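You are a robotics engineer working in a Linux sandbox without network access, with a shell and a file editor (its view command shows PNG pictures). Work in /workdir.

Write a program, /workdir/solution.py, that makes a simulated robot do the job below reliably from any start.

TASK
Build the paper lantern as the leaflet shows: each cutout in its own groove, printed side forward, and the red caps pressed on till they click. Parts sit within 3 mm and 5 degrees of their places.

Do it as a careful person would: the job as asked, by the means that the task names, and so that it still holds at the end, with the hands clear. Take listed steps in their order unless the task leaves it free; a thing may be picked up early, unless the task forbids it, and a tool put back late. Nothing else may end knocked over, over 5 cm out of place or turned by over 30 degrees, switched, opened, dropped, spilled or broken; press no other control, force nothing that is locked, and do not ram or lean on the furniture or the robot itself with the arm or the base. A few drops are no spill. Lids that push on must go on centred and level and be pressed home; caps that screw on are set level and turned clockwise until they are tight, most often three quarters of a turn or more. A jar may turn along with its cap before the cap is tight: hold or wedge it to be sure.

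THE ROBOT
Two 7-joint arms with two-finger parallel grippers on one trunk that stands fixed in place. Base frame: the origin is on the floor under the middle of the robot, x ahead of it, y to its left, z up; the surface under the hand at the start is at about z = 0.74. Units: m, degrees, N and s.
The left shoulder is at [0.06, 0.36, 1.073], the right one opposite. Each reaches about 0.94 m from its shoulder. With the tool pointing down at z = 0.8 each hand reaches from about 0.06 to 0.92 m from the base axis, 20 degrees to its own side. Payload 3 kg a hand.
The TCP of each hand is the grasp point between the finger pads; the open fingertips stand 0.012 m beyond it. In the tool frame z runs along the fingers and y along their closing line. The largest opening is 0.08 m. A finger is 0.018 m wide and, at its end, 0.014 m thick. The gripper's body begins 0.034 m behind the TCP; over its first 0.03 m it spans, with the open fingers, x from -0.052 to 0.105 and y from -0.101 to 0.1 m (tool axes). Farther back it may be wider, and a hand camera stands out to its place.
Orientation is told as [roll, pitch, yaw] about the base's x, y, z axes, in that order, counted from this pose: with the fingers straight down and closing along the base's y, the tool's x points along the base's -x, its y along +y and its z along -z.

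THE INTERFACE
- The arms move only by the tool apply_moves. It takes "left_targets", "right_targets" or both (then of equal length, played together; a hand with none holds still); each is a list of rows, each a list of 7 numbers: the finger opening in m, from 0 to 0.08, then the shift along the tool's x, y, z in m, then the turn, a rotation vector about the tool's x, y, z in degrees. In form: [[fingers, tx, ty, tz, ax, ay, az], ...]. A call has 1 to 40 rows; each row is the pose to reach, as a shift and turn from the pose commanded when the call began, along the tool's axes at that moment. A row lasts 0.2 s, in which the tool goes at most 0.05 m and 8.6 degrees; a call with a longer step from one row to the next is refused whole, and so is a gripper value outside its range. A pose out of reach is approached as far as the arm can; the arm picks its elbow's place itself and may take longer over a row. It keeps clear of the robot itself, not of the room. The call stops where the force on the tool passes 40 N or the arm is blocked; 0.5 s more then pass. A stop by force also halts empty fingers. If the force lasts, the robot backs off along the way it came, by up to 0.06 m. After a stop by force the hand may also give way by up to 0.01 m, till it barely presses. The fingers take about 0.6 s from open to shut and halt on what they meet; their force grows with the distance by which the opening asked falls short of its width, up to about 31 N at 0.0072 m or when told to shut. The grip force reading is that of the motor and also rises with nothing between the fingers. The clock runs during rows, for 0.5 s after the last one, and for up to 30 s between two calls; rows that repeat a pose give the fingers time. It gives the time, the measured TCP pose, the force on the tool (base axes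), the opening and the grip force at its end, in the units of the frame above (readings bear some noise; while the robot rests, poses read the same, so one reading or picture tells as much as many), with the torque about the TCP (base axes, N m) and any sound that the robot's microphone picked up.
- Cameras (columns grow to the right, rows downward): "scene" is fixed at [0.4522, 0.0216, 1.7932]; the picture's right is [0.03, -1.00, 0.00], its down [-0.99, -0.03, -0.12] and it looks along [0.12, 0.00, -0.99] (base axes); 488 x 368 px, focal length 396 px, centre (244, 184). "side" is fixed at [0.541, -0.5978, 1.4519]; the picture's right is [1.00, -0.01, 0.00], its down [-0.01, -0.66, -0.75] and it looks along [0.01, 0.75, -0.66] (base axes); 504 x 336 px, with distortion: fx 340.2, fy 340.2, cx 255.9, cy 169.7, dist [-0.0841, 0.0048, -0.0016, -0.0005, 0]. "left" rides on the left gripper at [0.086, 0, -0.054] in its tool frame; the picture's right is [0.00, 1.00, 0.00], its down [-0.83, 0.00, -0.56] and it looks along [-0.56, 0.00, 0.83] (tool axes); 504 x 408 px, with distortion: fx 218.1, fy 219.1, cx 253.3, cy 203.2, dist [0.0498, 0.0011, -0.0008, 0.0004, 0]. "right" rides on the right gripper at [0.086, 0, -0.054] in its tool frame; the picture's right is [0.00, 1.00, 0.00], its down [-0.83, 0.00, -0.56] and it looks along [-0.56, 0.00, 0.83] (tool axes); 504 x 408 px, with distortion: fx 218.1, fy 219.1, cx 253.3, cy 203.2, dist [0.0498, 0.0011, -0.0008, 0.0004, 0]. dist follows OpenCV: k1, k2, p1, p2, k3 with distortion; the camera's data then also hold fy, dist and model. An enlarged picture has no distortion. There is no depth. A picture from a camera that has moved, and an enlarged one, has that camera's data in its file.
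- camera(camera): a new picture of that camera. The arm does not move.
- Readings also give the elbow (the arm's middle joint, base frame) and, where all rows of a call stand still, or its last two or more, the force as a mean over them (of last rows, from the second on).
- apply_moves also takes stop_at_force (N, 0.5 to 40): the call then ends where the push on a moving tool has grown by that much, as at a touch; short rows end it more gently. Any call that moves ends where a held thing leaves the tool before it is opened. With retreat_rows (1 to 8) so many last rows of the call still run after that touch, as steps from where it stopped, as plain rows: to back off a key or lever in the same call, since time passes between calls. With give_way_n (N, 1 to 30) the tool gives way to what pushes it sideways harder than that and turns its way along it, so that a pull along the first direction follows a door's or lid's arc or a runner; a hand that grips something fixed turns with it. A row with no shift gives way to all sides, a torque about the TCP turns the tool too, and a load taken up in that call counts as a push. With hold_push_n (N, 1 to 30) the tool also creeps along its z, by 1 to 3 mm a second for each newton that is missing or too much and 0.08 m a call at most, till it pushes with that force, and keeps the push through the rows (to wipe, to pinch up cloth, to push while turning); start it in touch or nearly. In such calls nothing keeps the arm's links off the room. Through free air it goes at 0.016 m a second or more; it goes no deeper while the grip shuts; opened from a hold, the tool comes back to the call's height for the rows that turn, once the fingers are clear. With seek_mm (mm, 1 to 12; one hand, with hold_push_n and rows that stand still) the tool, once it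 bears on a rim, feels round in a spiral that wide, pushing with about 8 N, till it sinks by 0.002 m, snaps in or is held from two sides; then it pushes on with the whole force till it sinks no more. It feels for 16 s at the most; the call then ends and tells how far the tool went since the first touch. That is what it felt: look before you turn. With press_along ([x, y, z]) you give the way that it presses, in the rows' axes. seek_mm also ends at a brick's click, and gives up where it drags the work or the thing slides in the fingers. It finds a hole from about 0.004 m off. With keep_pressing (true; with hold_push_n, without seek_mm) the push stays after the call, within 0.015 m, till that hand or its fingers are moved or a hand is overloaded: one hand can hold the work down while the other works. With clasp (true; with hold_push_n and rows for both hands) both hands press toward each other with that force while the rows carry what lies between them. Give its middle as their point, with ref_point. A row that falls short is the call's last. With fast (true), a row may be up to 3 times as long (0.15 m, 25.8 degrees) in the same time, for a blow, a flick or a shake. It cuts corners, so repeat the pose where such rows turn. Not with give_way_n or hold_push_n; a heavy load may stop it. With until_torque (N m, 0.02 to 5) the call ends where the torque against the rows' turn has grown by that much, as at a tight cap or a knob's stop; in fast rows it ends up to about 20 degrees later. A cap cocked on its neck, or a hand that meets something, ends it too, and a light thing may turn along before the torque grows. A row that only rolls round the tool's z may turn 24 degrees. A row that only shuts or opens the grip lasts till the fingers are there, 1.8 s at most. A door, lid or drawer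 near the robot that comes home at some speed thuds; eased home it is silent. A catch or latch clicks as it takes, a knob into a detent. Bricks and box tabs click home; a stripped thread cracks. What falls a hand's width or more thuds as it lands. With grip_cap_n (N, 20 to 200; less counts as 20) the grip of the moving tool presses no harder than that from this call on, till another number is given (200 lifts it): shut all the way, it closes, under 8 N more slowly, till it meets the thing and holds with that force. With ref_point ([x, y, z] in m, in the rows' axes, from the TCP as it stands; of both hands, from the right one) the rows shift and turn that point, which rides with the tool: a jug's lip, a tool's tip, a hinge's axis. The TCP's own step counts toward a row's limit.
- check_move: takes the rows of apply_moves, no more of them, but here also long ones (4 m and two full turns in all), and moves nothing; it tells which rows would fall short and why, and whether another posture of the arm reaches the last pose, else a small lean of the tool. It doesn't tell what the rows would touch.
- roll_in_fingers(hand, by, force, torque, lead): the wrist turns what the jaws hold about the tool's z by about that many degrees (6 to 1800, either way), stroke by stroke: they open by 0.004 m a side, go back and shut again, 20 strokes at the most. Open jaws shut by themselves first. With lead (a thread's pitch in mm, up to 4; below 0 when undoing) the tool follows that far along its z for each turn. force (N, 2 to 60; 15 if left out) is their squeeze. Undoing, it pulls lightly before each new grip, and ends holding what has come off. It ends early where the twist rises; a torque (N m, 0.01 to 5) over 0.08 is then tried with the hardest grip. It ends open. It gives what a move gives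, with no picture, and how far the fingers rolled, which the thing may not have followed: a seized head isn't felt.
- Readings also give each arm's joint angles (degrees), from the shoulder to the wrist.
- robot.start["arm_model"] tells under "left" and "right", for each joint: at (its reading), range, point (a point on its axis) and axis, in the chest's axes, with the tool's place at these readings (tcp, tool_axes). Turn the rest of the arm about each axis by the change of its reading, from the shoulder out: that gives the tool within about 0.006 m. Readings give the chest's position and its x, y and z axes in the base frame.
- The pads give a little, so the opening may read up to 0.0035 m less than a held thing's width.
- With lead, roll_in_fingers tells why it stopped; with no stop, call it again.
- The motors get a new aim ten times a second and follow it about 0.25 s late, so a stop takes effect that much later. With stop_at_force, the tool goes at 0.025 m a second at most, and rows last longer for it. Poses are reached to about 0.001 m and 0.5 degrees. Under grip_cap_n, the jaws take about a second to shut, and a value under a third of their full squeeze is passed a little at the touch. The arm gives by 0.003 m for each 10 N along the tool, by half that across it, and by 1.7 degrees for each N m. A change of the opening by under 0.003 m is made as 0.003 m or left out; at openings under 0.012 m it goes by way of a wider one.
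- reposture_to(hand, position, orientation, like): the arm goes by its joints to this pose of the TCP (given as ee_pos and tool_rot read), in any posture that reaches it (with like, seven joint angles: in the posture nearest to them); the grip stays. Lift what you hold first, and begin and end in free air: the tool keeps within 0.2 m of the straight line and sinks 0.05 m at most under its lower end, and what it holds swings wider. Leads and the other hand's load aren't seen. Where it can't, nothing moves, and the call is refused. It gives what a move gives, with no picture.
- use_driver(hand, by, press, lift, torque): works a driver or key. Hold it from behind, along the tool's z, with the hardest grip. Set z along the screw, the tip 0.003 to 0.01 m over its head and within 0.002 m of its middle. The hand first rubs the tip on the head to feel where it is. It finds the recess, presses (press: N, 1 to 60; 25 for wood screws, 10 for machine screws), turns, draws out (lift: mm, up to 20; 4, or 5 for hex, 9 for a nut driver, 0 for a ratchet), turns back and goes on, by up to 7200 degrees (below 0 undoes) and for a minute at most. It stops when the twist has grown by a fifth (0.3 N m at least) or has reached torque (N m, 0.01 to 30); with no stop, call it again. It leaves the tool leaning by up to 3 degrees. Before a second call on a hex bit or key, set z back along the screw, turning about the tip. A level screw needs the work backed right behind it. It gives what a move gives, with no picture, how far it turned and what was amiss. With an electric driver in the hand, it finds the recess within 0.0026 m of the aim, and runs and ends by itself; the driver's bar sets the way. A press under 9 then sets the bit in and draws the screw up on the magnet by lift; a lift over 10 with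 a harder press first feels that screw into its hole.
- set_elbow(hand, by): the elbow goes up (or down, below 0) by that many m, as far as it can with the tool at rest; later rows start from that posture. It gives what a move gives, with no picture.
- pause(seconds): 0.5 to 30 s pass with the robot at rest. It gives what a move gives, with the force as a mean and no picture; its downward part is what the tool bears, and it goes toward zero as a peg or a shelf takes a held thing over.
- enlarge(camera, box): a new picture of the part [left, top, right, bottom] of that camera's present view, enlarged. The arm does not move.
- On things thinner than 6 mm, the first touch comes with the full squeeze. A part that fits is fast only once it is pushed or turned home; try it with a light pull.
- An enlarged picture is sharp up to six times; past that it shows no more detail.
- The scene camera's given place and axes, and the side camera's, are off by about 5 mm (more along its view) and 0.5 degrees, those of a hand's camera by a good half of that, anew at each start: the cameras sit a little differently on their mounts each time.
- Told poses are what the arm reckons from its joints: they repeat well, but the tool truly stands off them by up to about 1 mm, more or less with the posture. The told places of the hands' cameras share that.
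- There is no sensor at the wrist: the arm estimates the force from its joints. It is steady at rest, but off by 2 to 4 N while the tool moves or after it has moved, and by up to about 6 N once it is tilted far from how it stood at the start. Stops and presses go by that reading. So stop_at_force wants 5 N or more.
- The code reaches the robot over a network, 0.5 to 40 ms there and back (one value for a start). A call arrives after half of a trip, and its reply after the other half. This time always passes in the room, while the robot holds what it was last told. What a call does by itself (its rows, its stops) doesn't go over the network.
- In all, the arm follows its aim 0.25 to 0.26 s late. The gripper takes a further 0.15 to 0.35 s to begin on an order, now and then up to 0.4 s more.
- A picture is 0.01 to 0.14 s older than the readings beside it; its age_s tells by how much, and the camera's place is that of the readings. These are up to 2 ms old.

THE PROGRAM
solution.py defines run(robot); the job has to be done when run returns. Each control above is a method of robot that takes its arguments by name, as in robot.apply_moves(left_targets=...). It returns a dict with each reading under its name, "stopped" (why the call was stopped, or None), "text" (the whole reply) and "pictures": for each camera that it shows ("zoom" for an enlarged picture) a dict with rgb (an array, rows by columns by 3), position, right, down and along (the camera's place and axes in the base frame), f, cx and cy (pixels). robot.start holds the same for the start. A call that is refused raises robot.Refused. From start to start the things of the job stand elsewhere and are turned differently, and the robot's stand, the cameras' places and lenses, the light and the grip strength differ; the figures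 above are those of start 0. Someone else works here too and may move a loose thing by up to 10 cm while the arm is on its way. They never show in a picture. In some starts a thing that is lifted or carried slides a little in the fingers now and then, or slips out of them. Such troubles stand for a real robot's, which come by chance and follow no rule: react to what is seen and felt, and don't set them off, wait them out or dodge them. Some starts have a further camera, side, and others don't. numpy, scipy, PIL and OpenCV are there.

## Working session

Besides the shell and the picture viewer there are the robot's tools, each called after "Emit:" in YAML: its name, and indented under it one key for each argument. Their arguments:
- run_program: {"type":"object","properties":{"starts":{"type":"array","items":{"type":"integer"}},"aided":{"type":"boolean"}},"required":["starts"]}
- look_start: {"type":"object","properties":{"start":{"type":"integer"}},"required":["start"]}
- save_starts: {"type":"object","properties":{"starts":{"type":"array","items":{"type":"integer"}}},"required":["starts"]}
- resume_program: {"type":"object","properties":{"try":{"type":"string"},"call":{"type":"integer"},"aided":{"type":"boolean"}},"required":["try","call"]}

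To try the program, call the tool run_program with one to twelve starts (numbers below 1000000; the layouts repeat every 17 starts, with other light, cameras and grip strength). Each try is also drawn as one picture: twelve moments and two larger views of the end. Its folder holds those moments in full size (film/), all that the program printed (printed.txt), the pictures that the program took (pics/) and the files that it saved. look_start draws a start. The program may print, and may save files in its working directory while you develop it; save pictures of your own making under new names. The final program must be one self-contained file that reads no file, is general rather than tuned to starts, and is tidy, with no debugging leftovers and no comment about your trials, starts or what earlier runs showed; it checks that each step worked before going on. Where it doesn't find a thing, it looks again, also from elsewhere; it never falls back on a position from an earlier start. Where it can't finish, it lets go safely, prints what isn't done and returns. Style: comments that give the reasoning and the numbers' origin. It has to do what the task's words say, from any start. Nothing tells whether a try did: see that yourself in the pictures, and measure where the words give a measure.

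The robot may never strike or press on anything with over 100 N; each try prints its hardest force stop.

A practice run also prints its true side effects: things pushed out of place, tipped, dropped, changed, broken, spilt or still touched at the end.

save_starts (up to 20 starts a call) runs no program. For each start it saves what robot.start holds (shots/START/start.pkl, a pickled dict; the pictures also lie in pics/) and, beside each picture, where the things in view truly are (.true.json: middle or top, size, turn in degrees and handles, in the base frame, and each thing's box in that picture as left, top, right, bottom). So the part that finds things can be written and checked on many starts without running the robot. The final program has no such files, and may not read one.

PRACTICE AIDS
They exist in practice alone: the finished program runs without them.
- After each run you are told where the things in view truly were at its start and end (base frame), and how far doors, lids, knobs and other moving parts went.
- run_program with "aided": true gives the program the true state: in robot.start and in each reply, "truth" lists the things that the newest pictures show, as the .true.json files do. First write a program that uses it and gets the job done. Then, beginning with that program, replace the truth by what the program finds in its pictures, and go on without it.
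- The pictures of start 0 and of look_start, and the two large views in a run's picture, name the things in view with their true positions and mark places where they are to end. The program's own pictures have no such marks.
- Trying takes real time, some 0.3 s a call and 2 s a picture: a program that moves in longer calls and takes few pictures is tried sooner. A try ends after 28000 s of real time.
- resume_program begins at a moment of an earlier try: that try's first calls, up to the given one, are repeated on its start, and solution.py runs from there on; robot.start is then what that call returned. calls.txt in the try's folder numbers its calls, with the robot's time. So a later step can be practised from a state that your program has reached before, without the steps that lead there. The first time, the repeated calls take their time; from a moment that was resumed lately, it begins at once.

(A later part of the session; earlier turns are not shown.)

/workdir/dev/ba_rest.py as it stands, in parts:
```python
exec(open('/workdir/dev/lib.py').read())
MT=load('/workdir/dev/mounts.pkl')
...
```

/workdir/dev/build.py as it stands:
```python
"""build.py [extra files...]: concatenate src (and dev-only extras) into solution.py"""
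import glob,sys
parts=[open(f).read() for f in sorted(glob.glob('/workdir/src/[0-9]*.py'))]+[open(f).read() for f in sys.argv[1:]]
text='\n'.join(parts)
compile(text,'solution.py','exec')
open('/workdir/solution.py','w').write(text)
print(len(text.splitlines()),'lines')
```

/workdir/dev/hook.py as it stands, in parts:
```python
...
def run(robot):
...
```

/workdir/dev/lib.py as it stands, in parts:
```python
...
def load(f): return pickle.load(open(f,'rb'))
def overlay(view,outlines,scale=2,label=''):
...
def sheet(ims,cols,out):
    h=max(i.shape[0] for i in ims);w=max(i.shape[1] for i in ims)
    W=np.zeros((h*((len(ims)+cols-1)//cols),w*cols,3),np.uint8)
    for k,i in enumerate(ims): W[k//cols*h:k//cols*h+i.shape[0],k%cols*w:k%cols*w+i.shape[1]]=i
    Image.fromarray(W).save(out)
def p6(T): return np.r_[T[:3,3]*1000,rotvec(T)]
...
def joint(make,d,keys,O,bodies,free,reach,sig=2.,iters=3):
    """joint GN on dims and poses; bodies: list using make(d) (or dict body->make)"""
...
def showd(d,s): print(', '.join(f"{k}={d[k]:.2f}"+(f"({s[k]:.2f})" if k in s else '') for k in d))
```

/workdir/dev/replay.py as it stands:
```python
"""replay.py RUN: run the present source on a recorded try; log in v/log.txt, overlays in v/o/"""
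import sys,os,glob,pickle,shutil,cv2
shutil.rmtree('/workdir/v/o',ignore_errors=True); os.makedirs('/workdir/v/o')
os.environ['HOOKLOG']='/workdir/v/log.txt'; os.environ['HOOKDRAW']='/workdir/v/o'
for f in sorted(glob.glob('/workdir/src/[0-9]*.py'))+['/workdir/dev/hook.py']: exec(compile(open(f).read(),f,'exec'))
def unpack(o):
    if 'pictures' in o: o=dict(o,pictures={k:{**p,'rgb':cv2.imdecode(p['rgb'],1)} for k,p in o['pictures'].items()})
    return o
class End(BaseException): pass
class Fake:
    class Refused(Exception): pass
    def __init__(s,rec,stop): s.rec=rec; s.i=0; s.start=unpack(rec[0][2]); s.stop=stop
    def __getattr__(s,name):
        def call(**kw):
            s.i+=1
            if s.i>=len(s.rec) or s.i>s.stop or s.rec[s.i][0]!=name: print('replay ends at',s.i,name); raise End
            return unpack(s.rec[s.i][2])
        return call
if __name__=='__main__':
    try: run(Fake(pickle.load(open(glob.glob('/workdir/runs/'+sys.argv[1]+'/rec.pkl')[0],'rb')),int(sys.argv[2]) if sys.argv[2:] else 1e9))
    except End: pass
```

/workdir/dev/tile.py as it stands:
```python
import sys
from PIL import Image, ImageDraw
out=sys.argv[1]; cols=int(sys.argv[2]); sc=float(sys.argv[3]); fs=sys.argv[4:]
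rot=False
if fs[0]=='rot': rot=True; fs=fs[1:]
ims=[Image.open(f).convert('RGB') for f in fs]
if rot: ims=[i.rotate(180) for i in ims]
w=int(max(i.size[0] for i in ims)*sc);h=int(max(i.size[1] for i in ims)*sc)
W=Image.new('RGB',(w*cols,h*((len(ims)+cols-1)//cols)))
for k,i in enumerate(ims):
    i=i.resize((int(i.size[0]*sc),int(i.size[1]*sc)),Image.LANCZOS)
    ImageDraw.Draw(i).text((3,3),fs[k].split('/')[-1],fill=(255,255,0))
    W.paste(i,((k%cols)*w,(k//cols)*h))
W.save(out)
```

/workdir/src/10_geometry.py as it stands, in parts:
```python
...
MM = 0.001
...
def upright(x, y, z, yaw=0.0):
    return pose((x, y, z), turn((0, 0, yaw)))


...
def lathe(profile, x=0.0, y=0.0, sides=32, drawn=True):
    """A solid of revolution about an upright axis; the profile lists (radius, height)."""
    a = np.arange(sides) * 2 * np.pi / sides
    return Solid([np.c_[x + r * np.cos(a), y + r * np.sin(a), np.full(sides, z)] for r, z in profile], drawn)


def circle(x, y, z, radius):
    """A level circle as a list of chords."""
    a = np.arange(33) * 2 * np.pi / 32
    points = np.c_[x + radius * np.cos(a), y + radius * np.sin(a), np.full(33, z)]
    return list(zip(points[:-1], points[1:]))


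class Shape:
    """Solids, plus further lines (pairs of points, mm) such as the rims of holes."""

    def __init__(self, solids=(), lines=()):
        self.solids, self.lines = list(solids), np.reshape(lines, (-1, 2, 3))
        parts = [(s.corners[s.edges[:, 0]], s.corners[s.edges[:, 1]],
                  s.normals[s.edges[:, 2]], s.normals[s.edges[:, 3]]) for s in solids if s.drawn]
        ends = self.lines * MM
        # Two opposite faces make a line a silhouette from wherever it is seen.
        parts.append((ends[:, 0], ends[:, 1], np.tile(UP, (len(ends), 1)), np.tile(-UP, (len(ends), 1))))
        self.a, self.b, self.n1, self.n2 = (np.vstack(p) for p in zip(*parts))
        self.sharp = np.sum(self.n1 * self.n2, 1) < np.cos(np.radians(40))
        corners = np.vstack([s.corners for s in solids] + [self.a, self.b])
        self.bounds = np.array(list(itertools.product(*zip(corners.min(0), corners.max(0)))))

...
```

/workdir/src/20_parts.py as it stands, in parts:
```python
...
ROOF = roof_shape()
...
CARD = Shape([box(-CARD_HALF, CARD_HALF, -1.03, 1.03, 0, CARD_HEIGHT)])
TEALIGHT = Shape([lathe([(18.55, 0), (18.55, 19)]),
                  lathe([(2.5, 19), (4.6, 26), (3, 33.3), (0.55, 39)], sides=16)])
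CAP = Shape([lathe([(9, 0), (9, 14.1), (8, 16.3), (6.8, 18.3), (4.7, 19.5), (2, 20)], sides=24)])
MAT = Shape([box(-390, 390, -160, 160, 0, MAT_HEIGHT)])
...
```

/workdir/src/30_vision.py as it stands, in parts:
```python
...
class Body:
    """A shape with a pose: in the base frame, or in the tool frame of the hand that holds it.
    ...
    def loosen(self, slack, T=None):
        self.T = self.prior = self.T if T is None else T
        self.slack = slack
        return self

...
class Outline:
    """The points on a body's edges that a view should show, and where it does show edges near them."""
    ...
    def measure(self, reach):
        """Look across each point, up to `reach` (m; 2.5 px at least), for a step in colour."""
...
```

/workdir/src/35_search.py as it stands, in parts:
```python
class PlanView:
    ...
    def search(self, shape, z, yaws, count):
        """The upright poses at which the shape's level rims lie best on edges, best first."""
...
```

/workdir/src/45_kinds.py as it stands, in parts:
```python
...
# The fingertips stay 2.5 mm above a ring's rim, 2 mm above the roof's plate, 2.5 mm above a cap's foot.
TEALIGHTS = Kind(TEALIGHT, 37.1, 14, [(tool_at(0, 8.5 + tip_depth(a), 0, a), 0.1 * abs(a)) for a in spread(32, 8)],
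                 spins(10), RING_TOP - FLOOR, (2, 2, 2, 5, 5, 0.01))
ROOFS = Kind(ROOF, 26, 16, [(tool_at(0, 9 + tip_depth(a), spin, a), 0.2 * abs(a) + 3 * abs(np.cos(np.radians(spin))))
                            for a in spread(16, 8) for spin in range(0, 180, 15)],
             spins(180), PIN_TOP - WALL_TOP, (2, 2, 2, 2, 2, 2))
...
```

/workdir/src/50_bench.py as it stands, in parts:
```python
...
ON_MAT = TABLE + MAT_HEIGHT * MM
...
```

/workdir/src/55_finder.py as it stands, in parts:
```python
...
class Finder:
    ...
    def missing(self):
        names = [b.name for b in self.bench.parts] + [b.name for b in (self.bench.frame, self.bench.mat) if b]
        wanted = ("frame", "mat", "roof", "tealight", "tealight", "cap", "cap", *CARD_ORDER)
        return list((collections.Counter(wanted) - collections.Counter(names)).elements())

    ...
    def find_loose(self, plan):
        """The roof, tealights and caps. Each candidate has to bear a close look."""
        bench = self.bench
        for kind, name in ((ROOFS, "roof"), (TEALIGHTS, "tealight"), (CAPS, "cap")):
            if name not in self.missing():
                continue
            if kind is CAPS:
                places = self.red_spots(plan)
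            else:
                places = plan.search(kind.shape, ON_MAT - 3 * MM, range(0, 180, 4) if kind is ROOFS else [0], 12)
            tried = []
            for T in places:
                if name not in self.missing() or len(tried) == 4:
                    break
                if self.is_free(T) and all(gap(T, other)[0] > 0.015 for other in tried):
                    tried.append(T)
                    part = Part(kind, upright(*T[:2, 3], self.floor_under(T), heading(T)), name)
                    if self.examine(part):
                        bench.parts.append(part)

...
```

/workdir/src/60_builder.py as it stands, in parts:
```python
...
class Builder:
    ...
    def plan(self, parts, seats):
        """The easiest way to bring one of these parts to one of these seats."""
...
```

View /workdir/v/t.png

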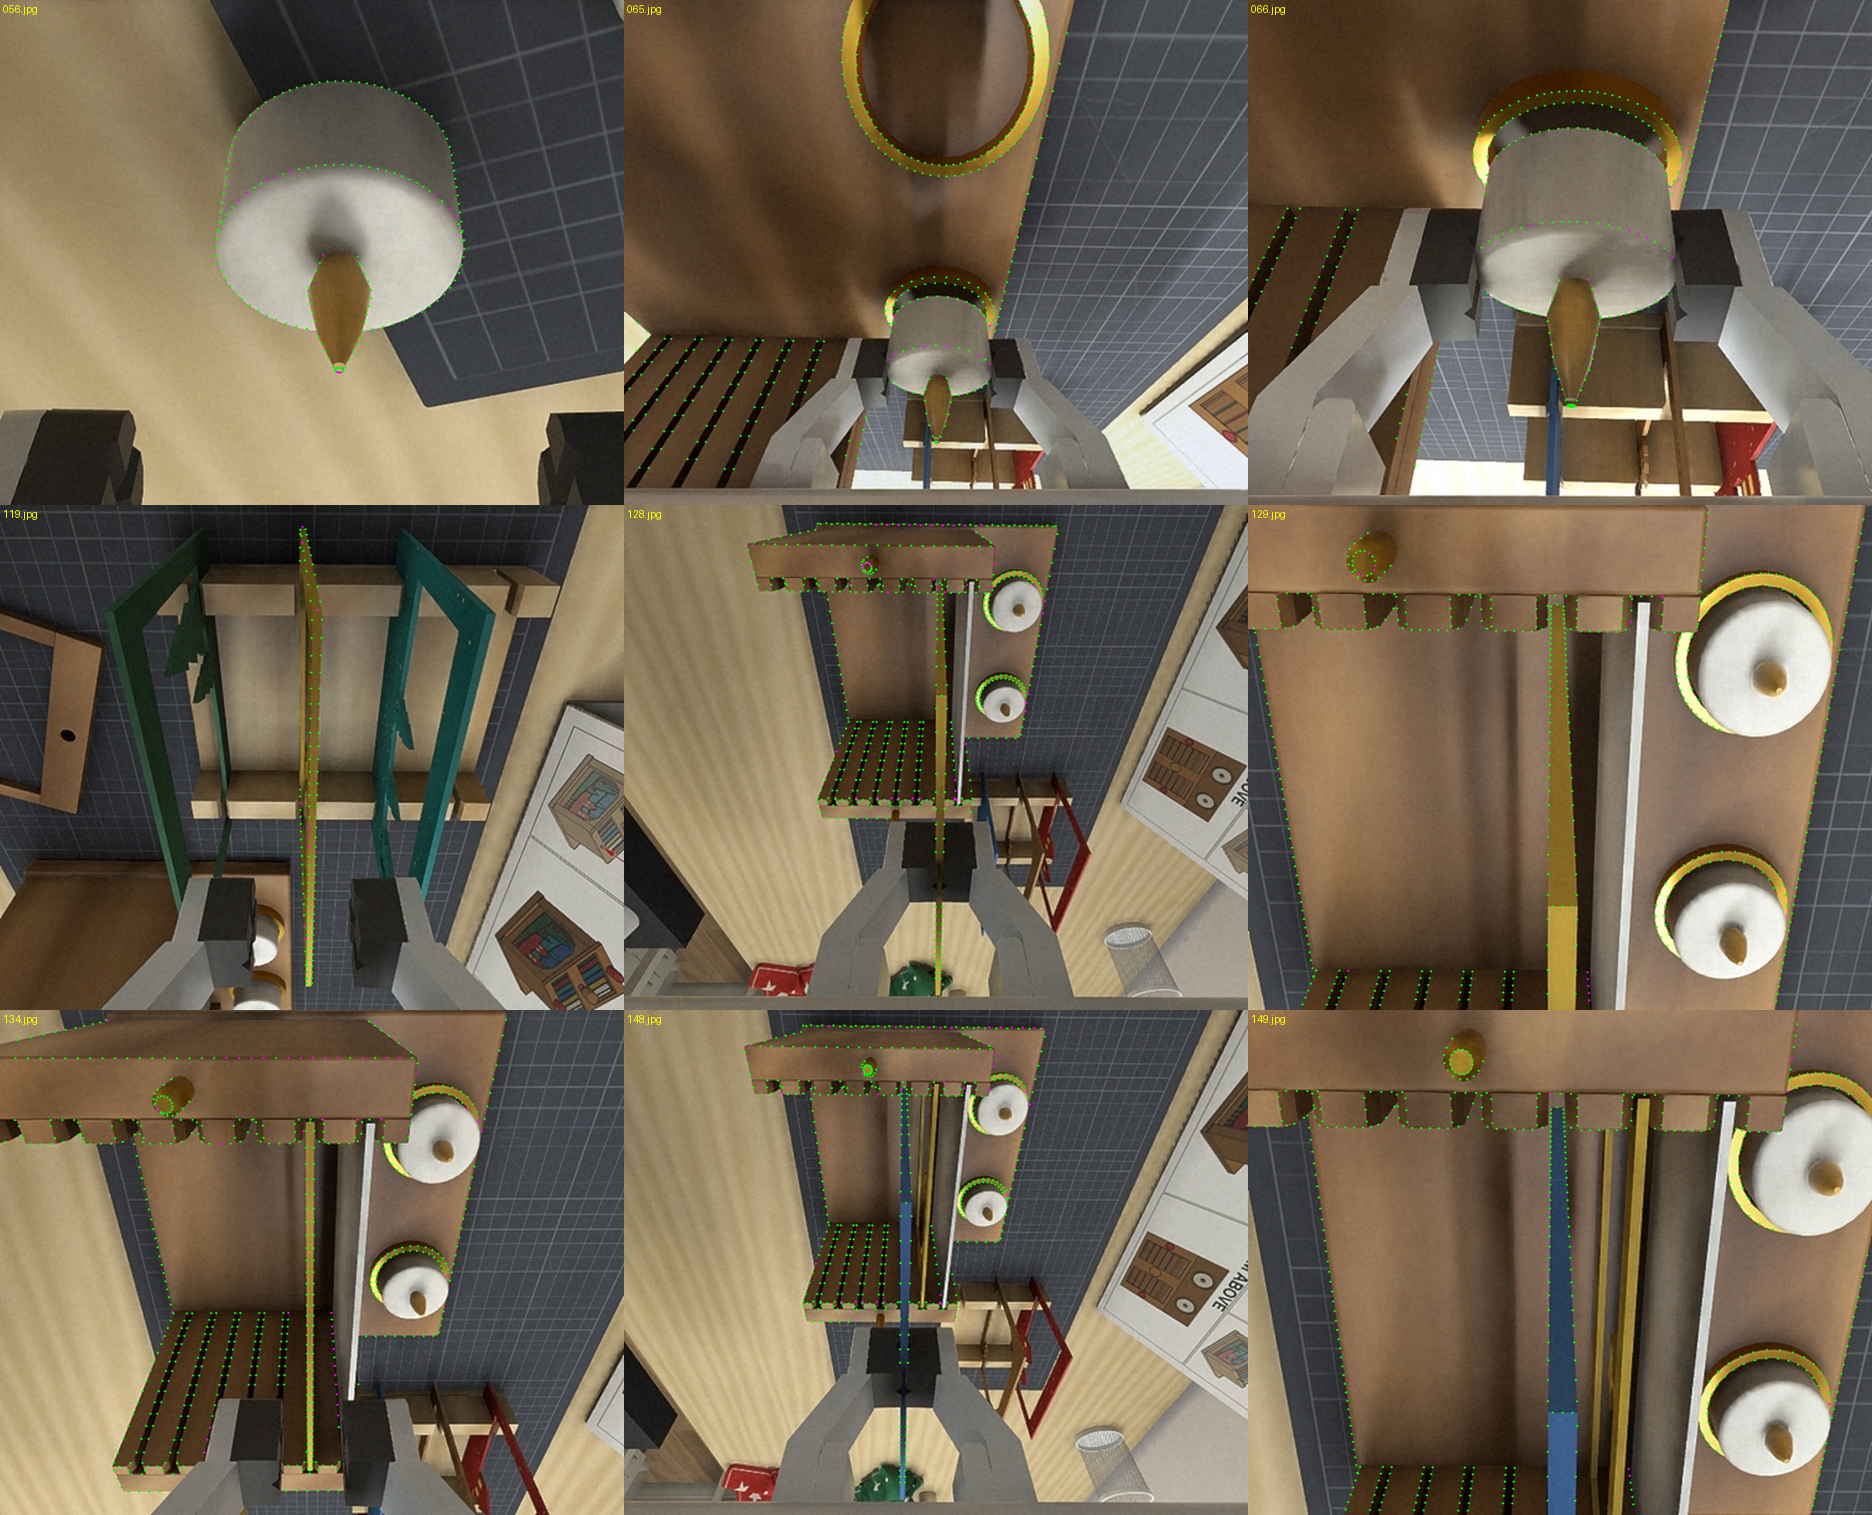

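```bash
cd /workdir; cat > dev/grab.py <<'E'
"""helpers: run a replay and keep the views and fits"""
import sys,os; sys.path.insert(0,'/workdir/dev')
exec(open('/workdir/dev/replay.py').read().split("if __name__")[0])
os.environ['HOOKDRAW']=''
FITS=[]
_f2=fit
def fit(views,bodies,others=(),reaches=(4,2,1,.5),also_free=()):
    O=_f2(views,bodies,others,reaches,also_free)
    FITS.append((list(views),[(b.name,b.T,b.hand,b.shape,b.support) for b in bodies],[Body(o.shape,o.T,hand=o.hand,name=o.name) for o in others]))
    return O
def replay(run_,stop=1e9):
    try: run(Fake(pickle.load(open(glob.glob('/workdir/runs/'+run_+'/rec.pkl')[0],'rb')),stop))
    except End: pass
src=open('/workdir/dev/lib.py').read().split('\n',2)[2]
exec(src)
E
cat > dev/ba_tea.py <<'E'
exec(open('/workdir/dev/grab.py').read())
replay('010_start0',95)
def make(d):
    s=Shape([lathe([(d['r']-d['cb'],0),(d['r'],d['cb']+.01),(d['r'],d['h']-d['c']),(d['r']-d['c'],d['h'])]),lathe([(d['f0'],d['h']),(d['f1'],d['z1']),(d['f2'],d['z2']),(d['f3'],d['z3'])],sides=16)])
    s.sharp[:]=False; return s
d=dict(r=18.55,h=19,c=.5,cb=.3,f0=2.5,f1=4.6,z1=26,f2=3,z2=33.3,f3=.55,z3=39)
groups=[]
for V,B,oth in FITS:
    if B[0][0]=='tealight':
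        k=tuple(v.number for v in V)
        groups=[g for g in groups if not set(g[0])<=set(k)]+[(k,V,B[0],oth)]
bodies=[Body(make(d),g[2][1],(2,2,2,3,3,.01) if g[2][2] else (3,3,1.,.2,.2,.01),g[2][2]) for g in groups]
for b in bodies:
    if not b.hand: b.loosen(b.slack,upright(*b.T[:2,3],.7475 if b.T[2,3]<.755 else .7615,0))
car=[v.carrier.loosen((.3,)*3+(.05,)*3) for g in groups for v in g[1] if not g[2][2]]
for reach in (2,1.5,1,.6,.5,.4):
    O=[]
    for g,b in zip(groups,bodies):
        for v in g[1]:
            v.blockers=v.blockers[:1]; o=Outline(v,b,g[3][:0],4.); o.measure(reach*MM); O.append(o)
    s=joint(make,d,list(d),O,bodies,bodies+car,reach)
showd(d,s)
for g,b in zip(groups,bodies): print(g[0],p6(b.T))
ims=[overlay(o.view,[o],2) for o in O if o.view.number in (56,66,79,94)]
sheet(ims,2,'v/t.png')
E
python dev/ba_tea.py
```

```text
replay ends at 96 apply_moves
r=18.46(0.03), h=20.76(0.27), c=0.84(0.13), cb=1.17(0.21), f0=2.63(0.05), f1=4.40(0.02), z1=26.57(0.21), f2=3.17(0.05), z2=33.53(0.24), f3=0.70(0.04), z3=39.23(0.19)
(37, 39) [ 600.32 -160.07  748.08    0.14    0.04    0.  ]
(41, 43) [ 537.39 -192.96  747.74    0.04    0.05   -0.  ]
(54, 56) [ 539.18 -193.35  747.69   -0.1    -0.08    0.  ]
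(62, 63) [   3.55    0.34   21.55 -144.14 -101.32   11.97]
(65, 66) [   4.68    0.35   20.55 -143.46 -100.8    13.54]
(68, 69) [   4.65    0.37   20.57 -143.49 -100.83   13.58]
(74,) [703.4   78.55 762.28  -0.2   -0.11  -0.  ]
(77, 79) [ 602.28 -160.31  747.81   -0.04   -0.13    0.  ]
(85, 86) [  0.49  -0.03  21.44  46.61 173.81  -0.16]
(88, 89) [  0.41   0.06  21.35  46.52 173.47  -0.31]
(94,) [704.03 159.59 759.97  -0.18  -0.11  -0.  ]
```

View /workdir/v/t.png

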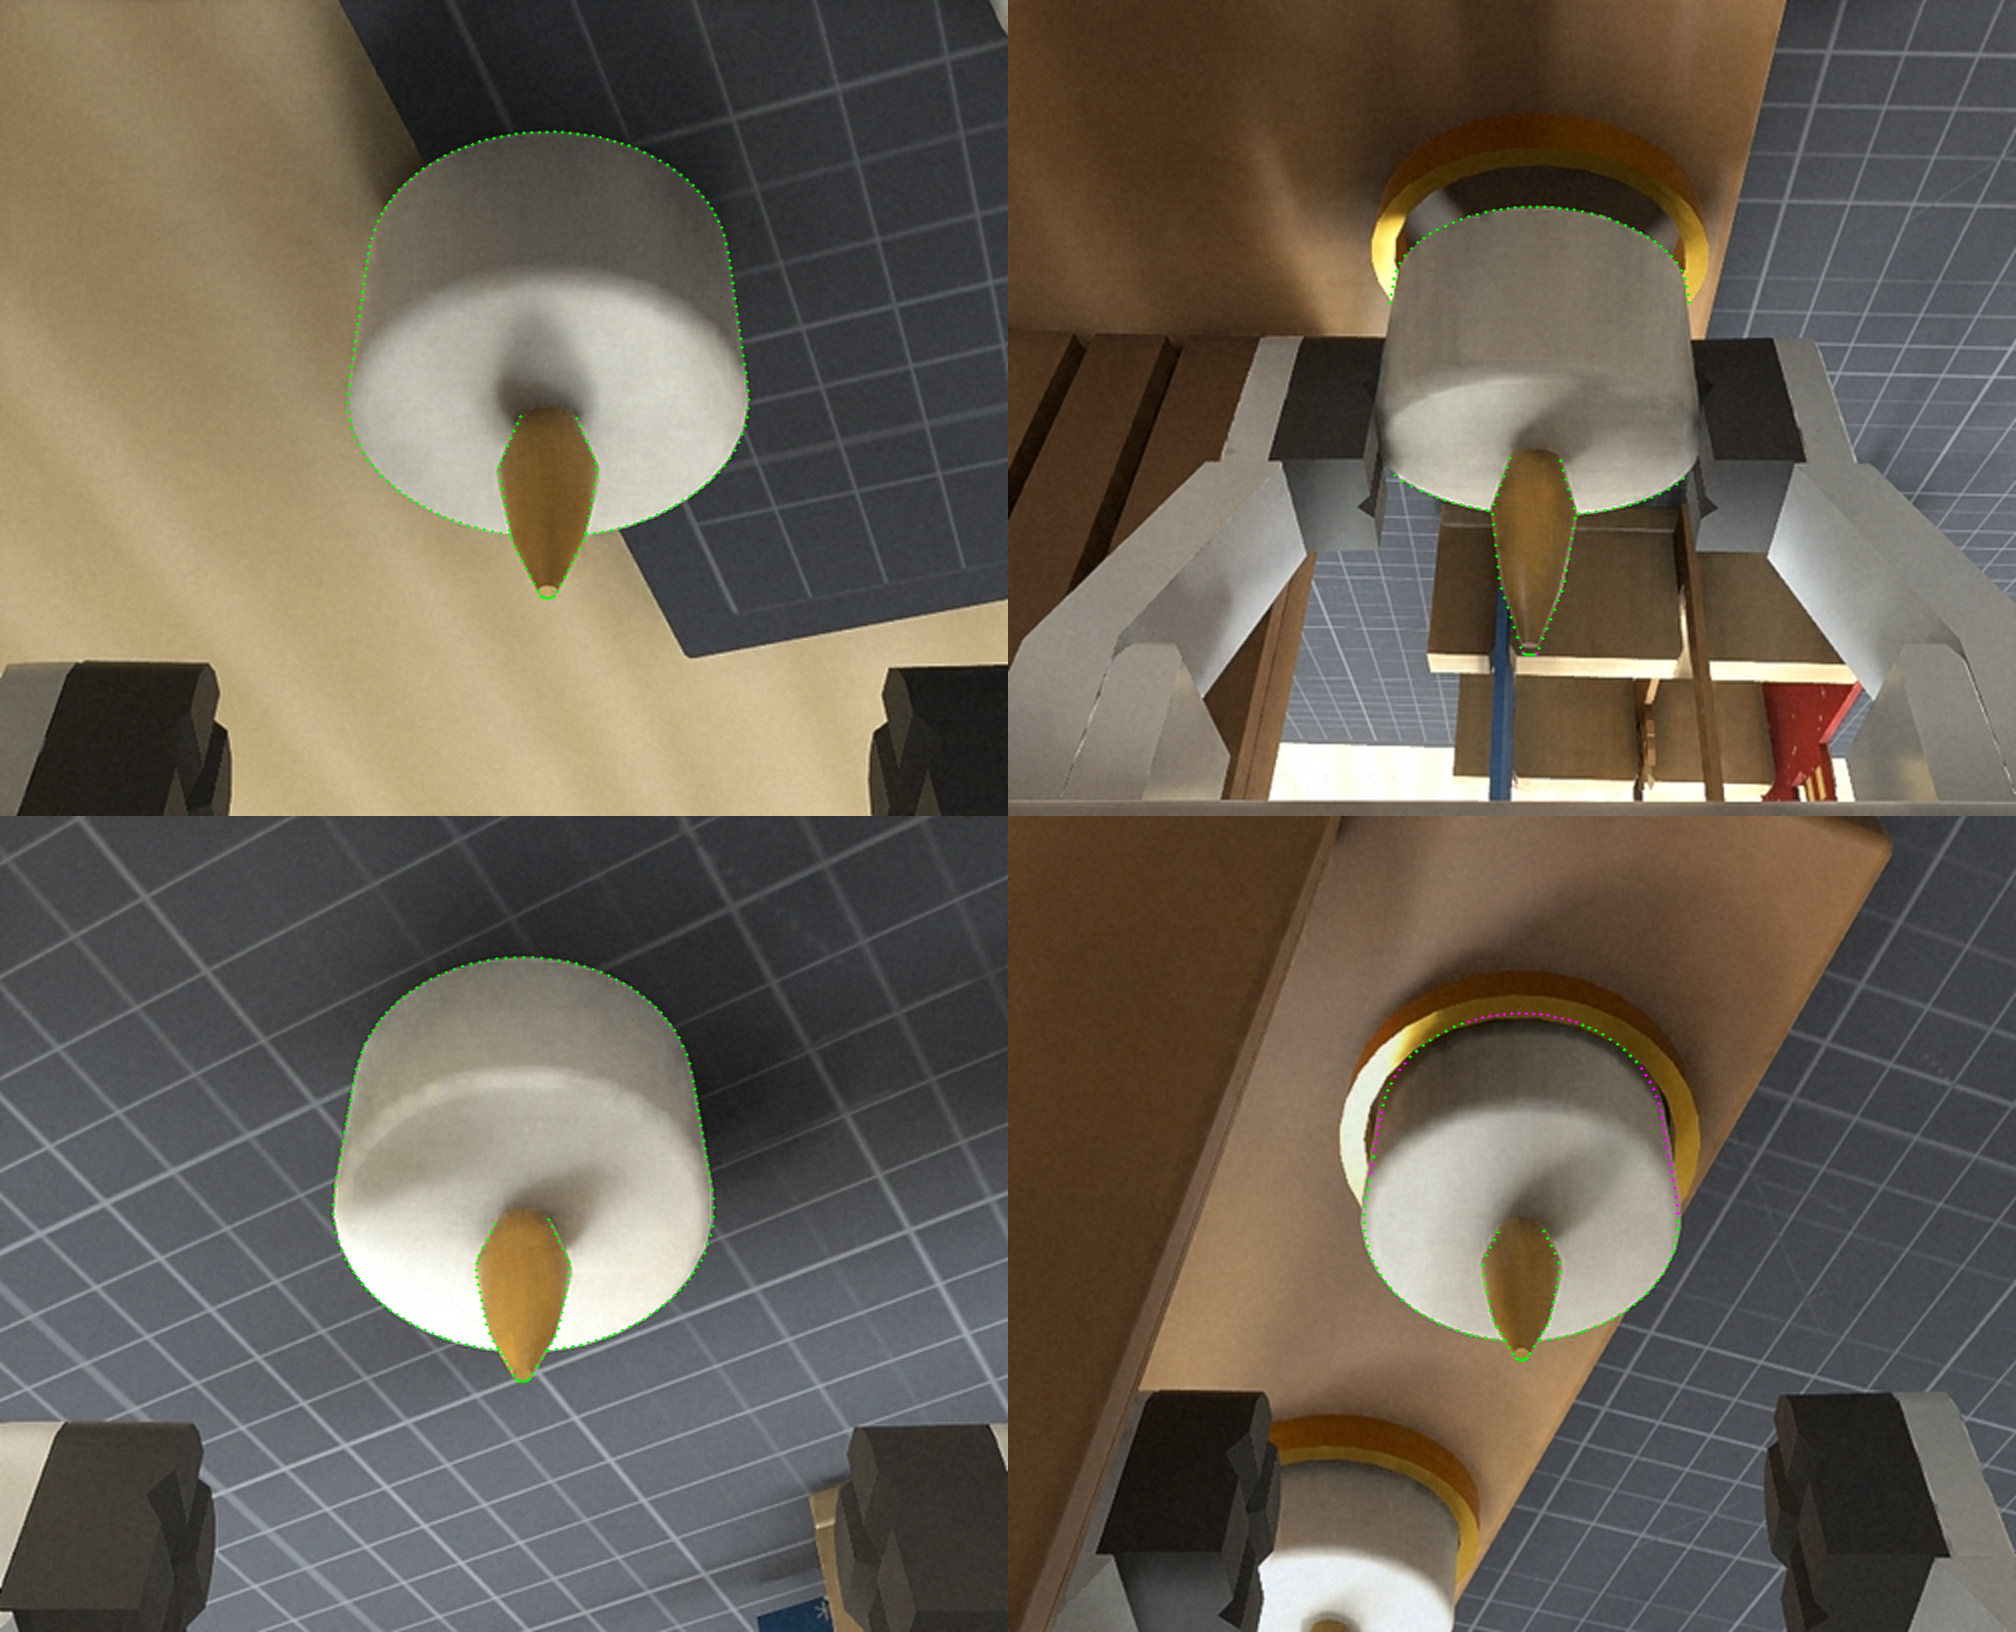

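```bash
cd /workdir; python - <<'E'
p='/workdir/src/20_parts.py'; s=open(p).read()
a=s.index('TEALIGHT = Shape'); b=s.index('CAP = Shape')
s=s[:a]+'''TEALIGHT = Shape([lathe([(17.4, 0), (18.46, 1.1), (18.46, 19.7), (17.6, 20.5)]),
                  lathe([(2.6, 20.5), (4.4, 26.4), (3.15, 33.4), (0.7, 39.1)], sides=16)], creased=False)
'''+s[b:]
open(p,'w').write(s)
p='/workdir/src/10_geometry.py'; s=open(p).read()
s=s.replace('''    """Solids, plus further lines (pairs of points, mm) such as the rims of holes."""

    def __init__(self, solids=(), lines=()):''','''    """Solids, plus further lines (pairs of points, mm) such as the rims of holes. One that
    isn't `creased` has rounded edges, and only its silhouette shows sharply."""

    def __init__(self, solids=(), lines=(), creased=True):''').replace("self.sharp = np.sum(self.n1 * self.n2, 1) < np.cos(np.radians(40))","self.sharp = creased & (np.sum(self.n1 * self.n2, 1) < np.cos(np.radians(40)))")
open(p,'w').write(s)
p='/workdir/src/55_finder.py'; s=open(p).read()
s=s.replace('''            else:
                places = plan.search(kind.shape, ON_MAT - 3 * MM, range(0, 180, 4) if kind is ROOFS else [0], 12)
''','''            elif kind is ROOFS:
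                places = plan.search(ROOF, ON_MAT - 3 * MM, range(0, 180, 4), 12)
            else:
                places = plan.search(Shape(lines=circle(0, 0, 20, 18.5)), ON_MAT - 3 * MM, [0], 12)
''')
open(p,'w').write(s)
p='/workdir/src/45_kinds.py'; s=open(p).read()
s=s.replace("TEALIGHT, 37.1","TEALIGHT, 36.9")
open(p,'w').write(s)
E
python dev/build.py dev/hook.py
```

```text
1403 lines
```

Emit:
run_program:
  starts: [0]

```text
start 0: the program ran to its end; ended at 266 s after 180 calls; force stops 0; side effects: none; picture: runs/011_start0/film.png
truly, at the start (base frame, m): lantern frame middle [0.642, 0.12, 0.815], turned -90.0 degrees; gate cutout middle [0.735, -0.1, 0.806], turned -90.0 degrees; fir cutout middle [0.695, 0.34, 0.806], turned -90.0 degrees; village cutout middle [0.775, -0.1, 0.806], turned -90.0 degrees; forest cutout middle [0.775, 0.34, 0.806], turned -90.0 degrees; mountain cutout middle [0.695, -0.1, 0.806], turned -90.0 degrees; star cutout middle [0.737, 0.34, 0.806], turned -90.0 degrees; diffuser sheet middle [0.815, 0.34, 0.806], turned -90.0 degrees; roof frame middle [0.534, 0.344, 0.763], turned 159.0 degrees; battery tealight middle [0.537, -0.193, 0.767], turned -117.0 degrees; battery tealight middle [0.6, -0.16, 0.767], turned 60.0 degrees; pin cap middle [0.549, -0.063, 0.758], turned -24.0 degrees; pin cap middle [0.699, -0.225, 0.758], turned 92.0 degrees; card stand middle [0.735, -0.1, 0.764], turned -90.0 degrees; project board middle [0.69, 0.12, 0.744], turned -90.0 degrees; card stand middle [0.755, 0.34, 0.764], turned -90.0 degrees
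truly, at the end (base frame, m): lantern frame middle [0.642, 0.12, 0.815], turned -90.0 degrees; gate cutout middle [0.735, -0.1, 0.806], turned -90.0 degrees; fir cutout middle [0.695, 0.34, 0.806], turned -90.0 degrees; village cutout middle [0.775, -0.1, 0.806], turned -90.0 degrees; forest cutout middle [0.613, 0.121, 0.814], turned -90.0 degrees; mountain cutout middle [0.628, 0.121, 0.814], turned -90.0 degrees; star cutout middle [0.643, 0.12, 0.814], turned -90.0 degrees; diffuser sheet middle [0.658, 0.12, 0.814], turned -90.0 degrees; roof frame middle [0.534, 0.344, 0.763], turned 159.0 degrees; battery tealight middle [0.701, 0.077, 0.781], turned -97.0 degrees; battery tealight middle [0.701, 0.161, 0.781], turned 20.0 degrees; pin cap middle [0.549, -0.063, 0.758], turned -24.0 degrees; pin cap middle [0.699, -0.225, 0.758], turned 92.0 degrees; card stand middle [0.735, -0.1, 0.764], turned -90.0 degrees; project board middle [0.69, 0.12, 0.744], turned -90.0 degrees; leaflet middle [0.97, 0.12, 0.873], turned -90.0 degrees
Not done: the village isn't where it was
```

```bash
cd /workdir; python dev/replay.py 011_start0 | tail -1; tail -12 v/log.txt | cut -c1-200; ls v/o | tail -3;  python dev/tile.py v/t.png 2 0.9 v/o/$(ls v/o | tail -2 | head -1) v/o/$(ls v/o | tail -1)
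```

```text
Not done: the village isn't where it was
174 255.1   fit [174] frame 0.92/391 moved [-0.1 -0.2 0.2][-0.1 -0.1 0.0] at [615.1 120.0 747.5] -90.0 tilt 0.1
174 255.1   fit [174] forest 1.00/71 moved [-0.2 -0.1 -0.0][0.1 0.0 0.1] at [615.0 120.2 761.4] -89.9 tilt 0.2
174 255.1 plan village right cost 1.8 grasp [15.0 -0.0 101.0] lean 0 seat [0.0 -15.0 14.0] 0 cpu 0.0
174 255.1 take 
175 256.0     apply l 1 [14.0 0.0 -0.0 -5.3]  -> [613.1 134.1 924.3] F [2.0 2.1 -2.5] w 14.2 g 0 
176 259.4     apply l 14 [14.0 255.5 -286.3 -176.8]  -> [328.0 389.0 1102.6] F [1.3 0.4 -0.3] w 14.2 g 0 
177 263.1     apply r 16 [22.1 -447.3 275.2 158.4]  -> [775.9 -112.6 943.6] F [-0.8 -1.3 -2.2] w 22.0 g 0 
178 263.1   fit [178] village 0.83/93 moved [0.2 0.7 0.8][0.2 0.2 0.2] at [777.5 -100.0 754.2] -89.9 tilt 0.2
179 266.1     apply r 4 [22.1 1.9 -1.6 48.6] {'stop_at_force': 8.0} -> [776.8 -114.9 895.7] F [-0.4 -1.5 0.7] w 22.0 g 0 
180 266.1   fit [178, 180] village 0.59/222 moved [1.0 -0.6 0.3][0.2 -0.1 0.9] at [776.9 -100.9 754.5] -89.0 tilt 0.1
180 266.1 TROUBLE the village isn't where it was
180 266.1 end cpu 23
174.jpg
178.jpg
180.jpg
```

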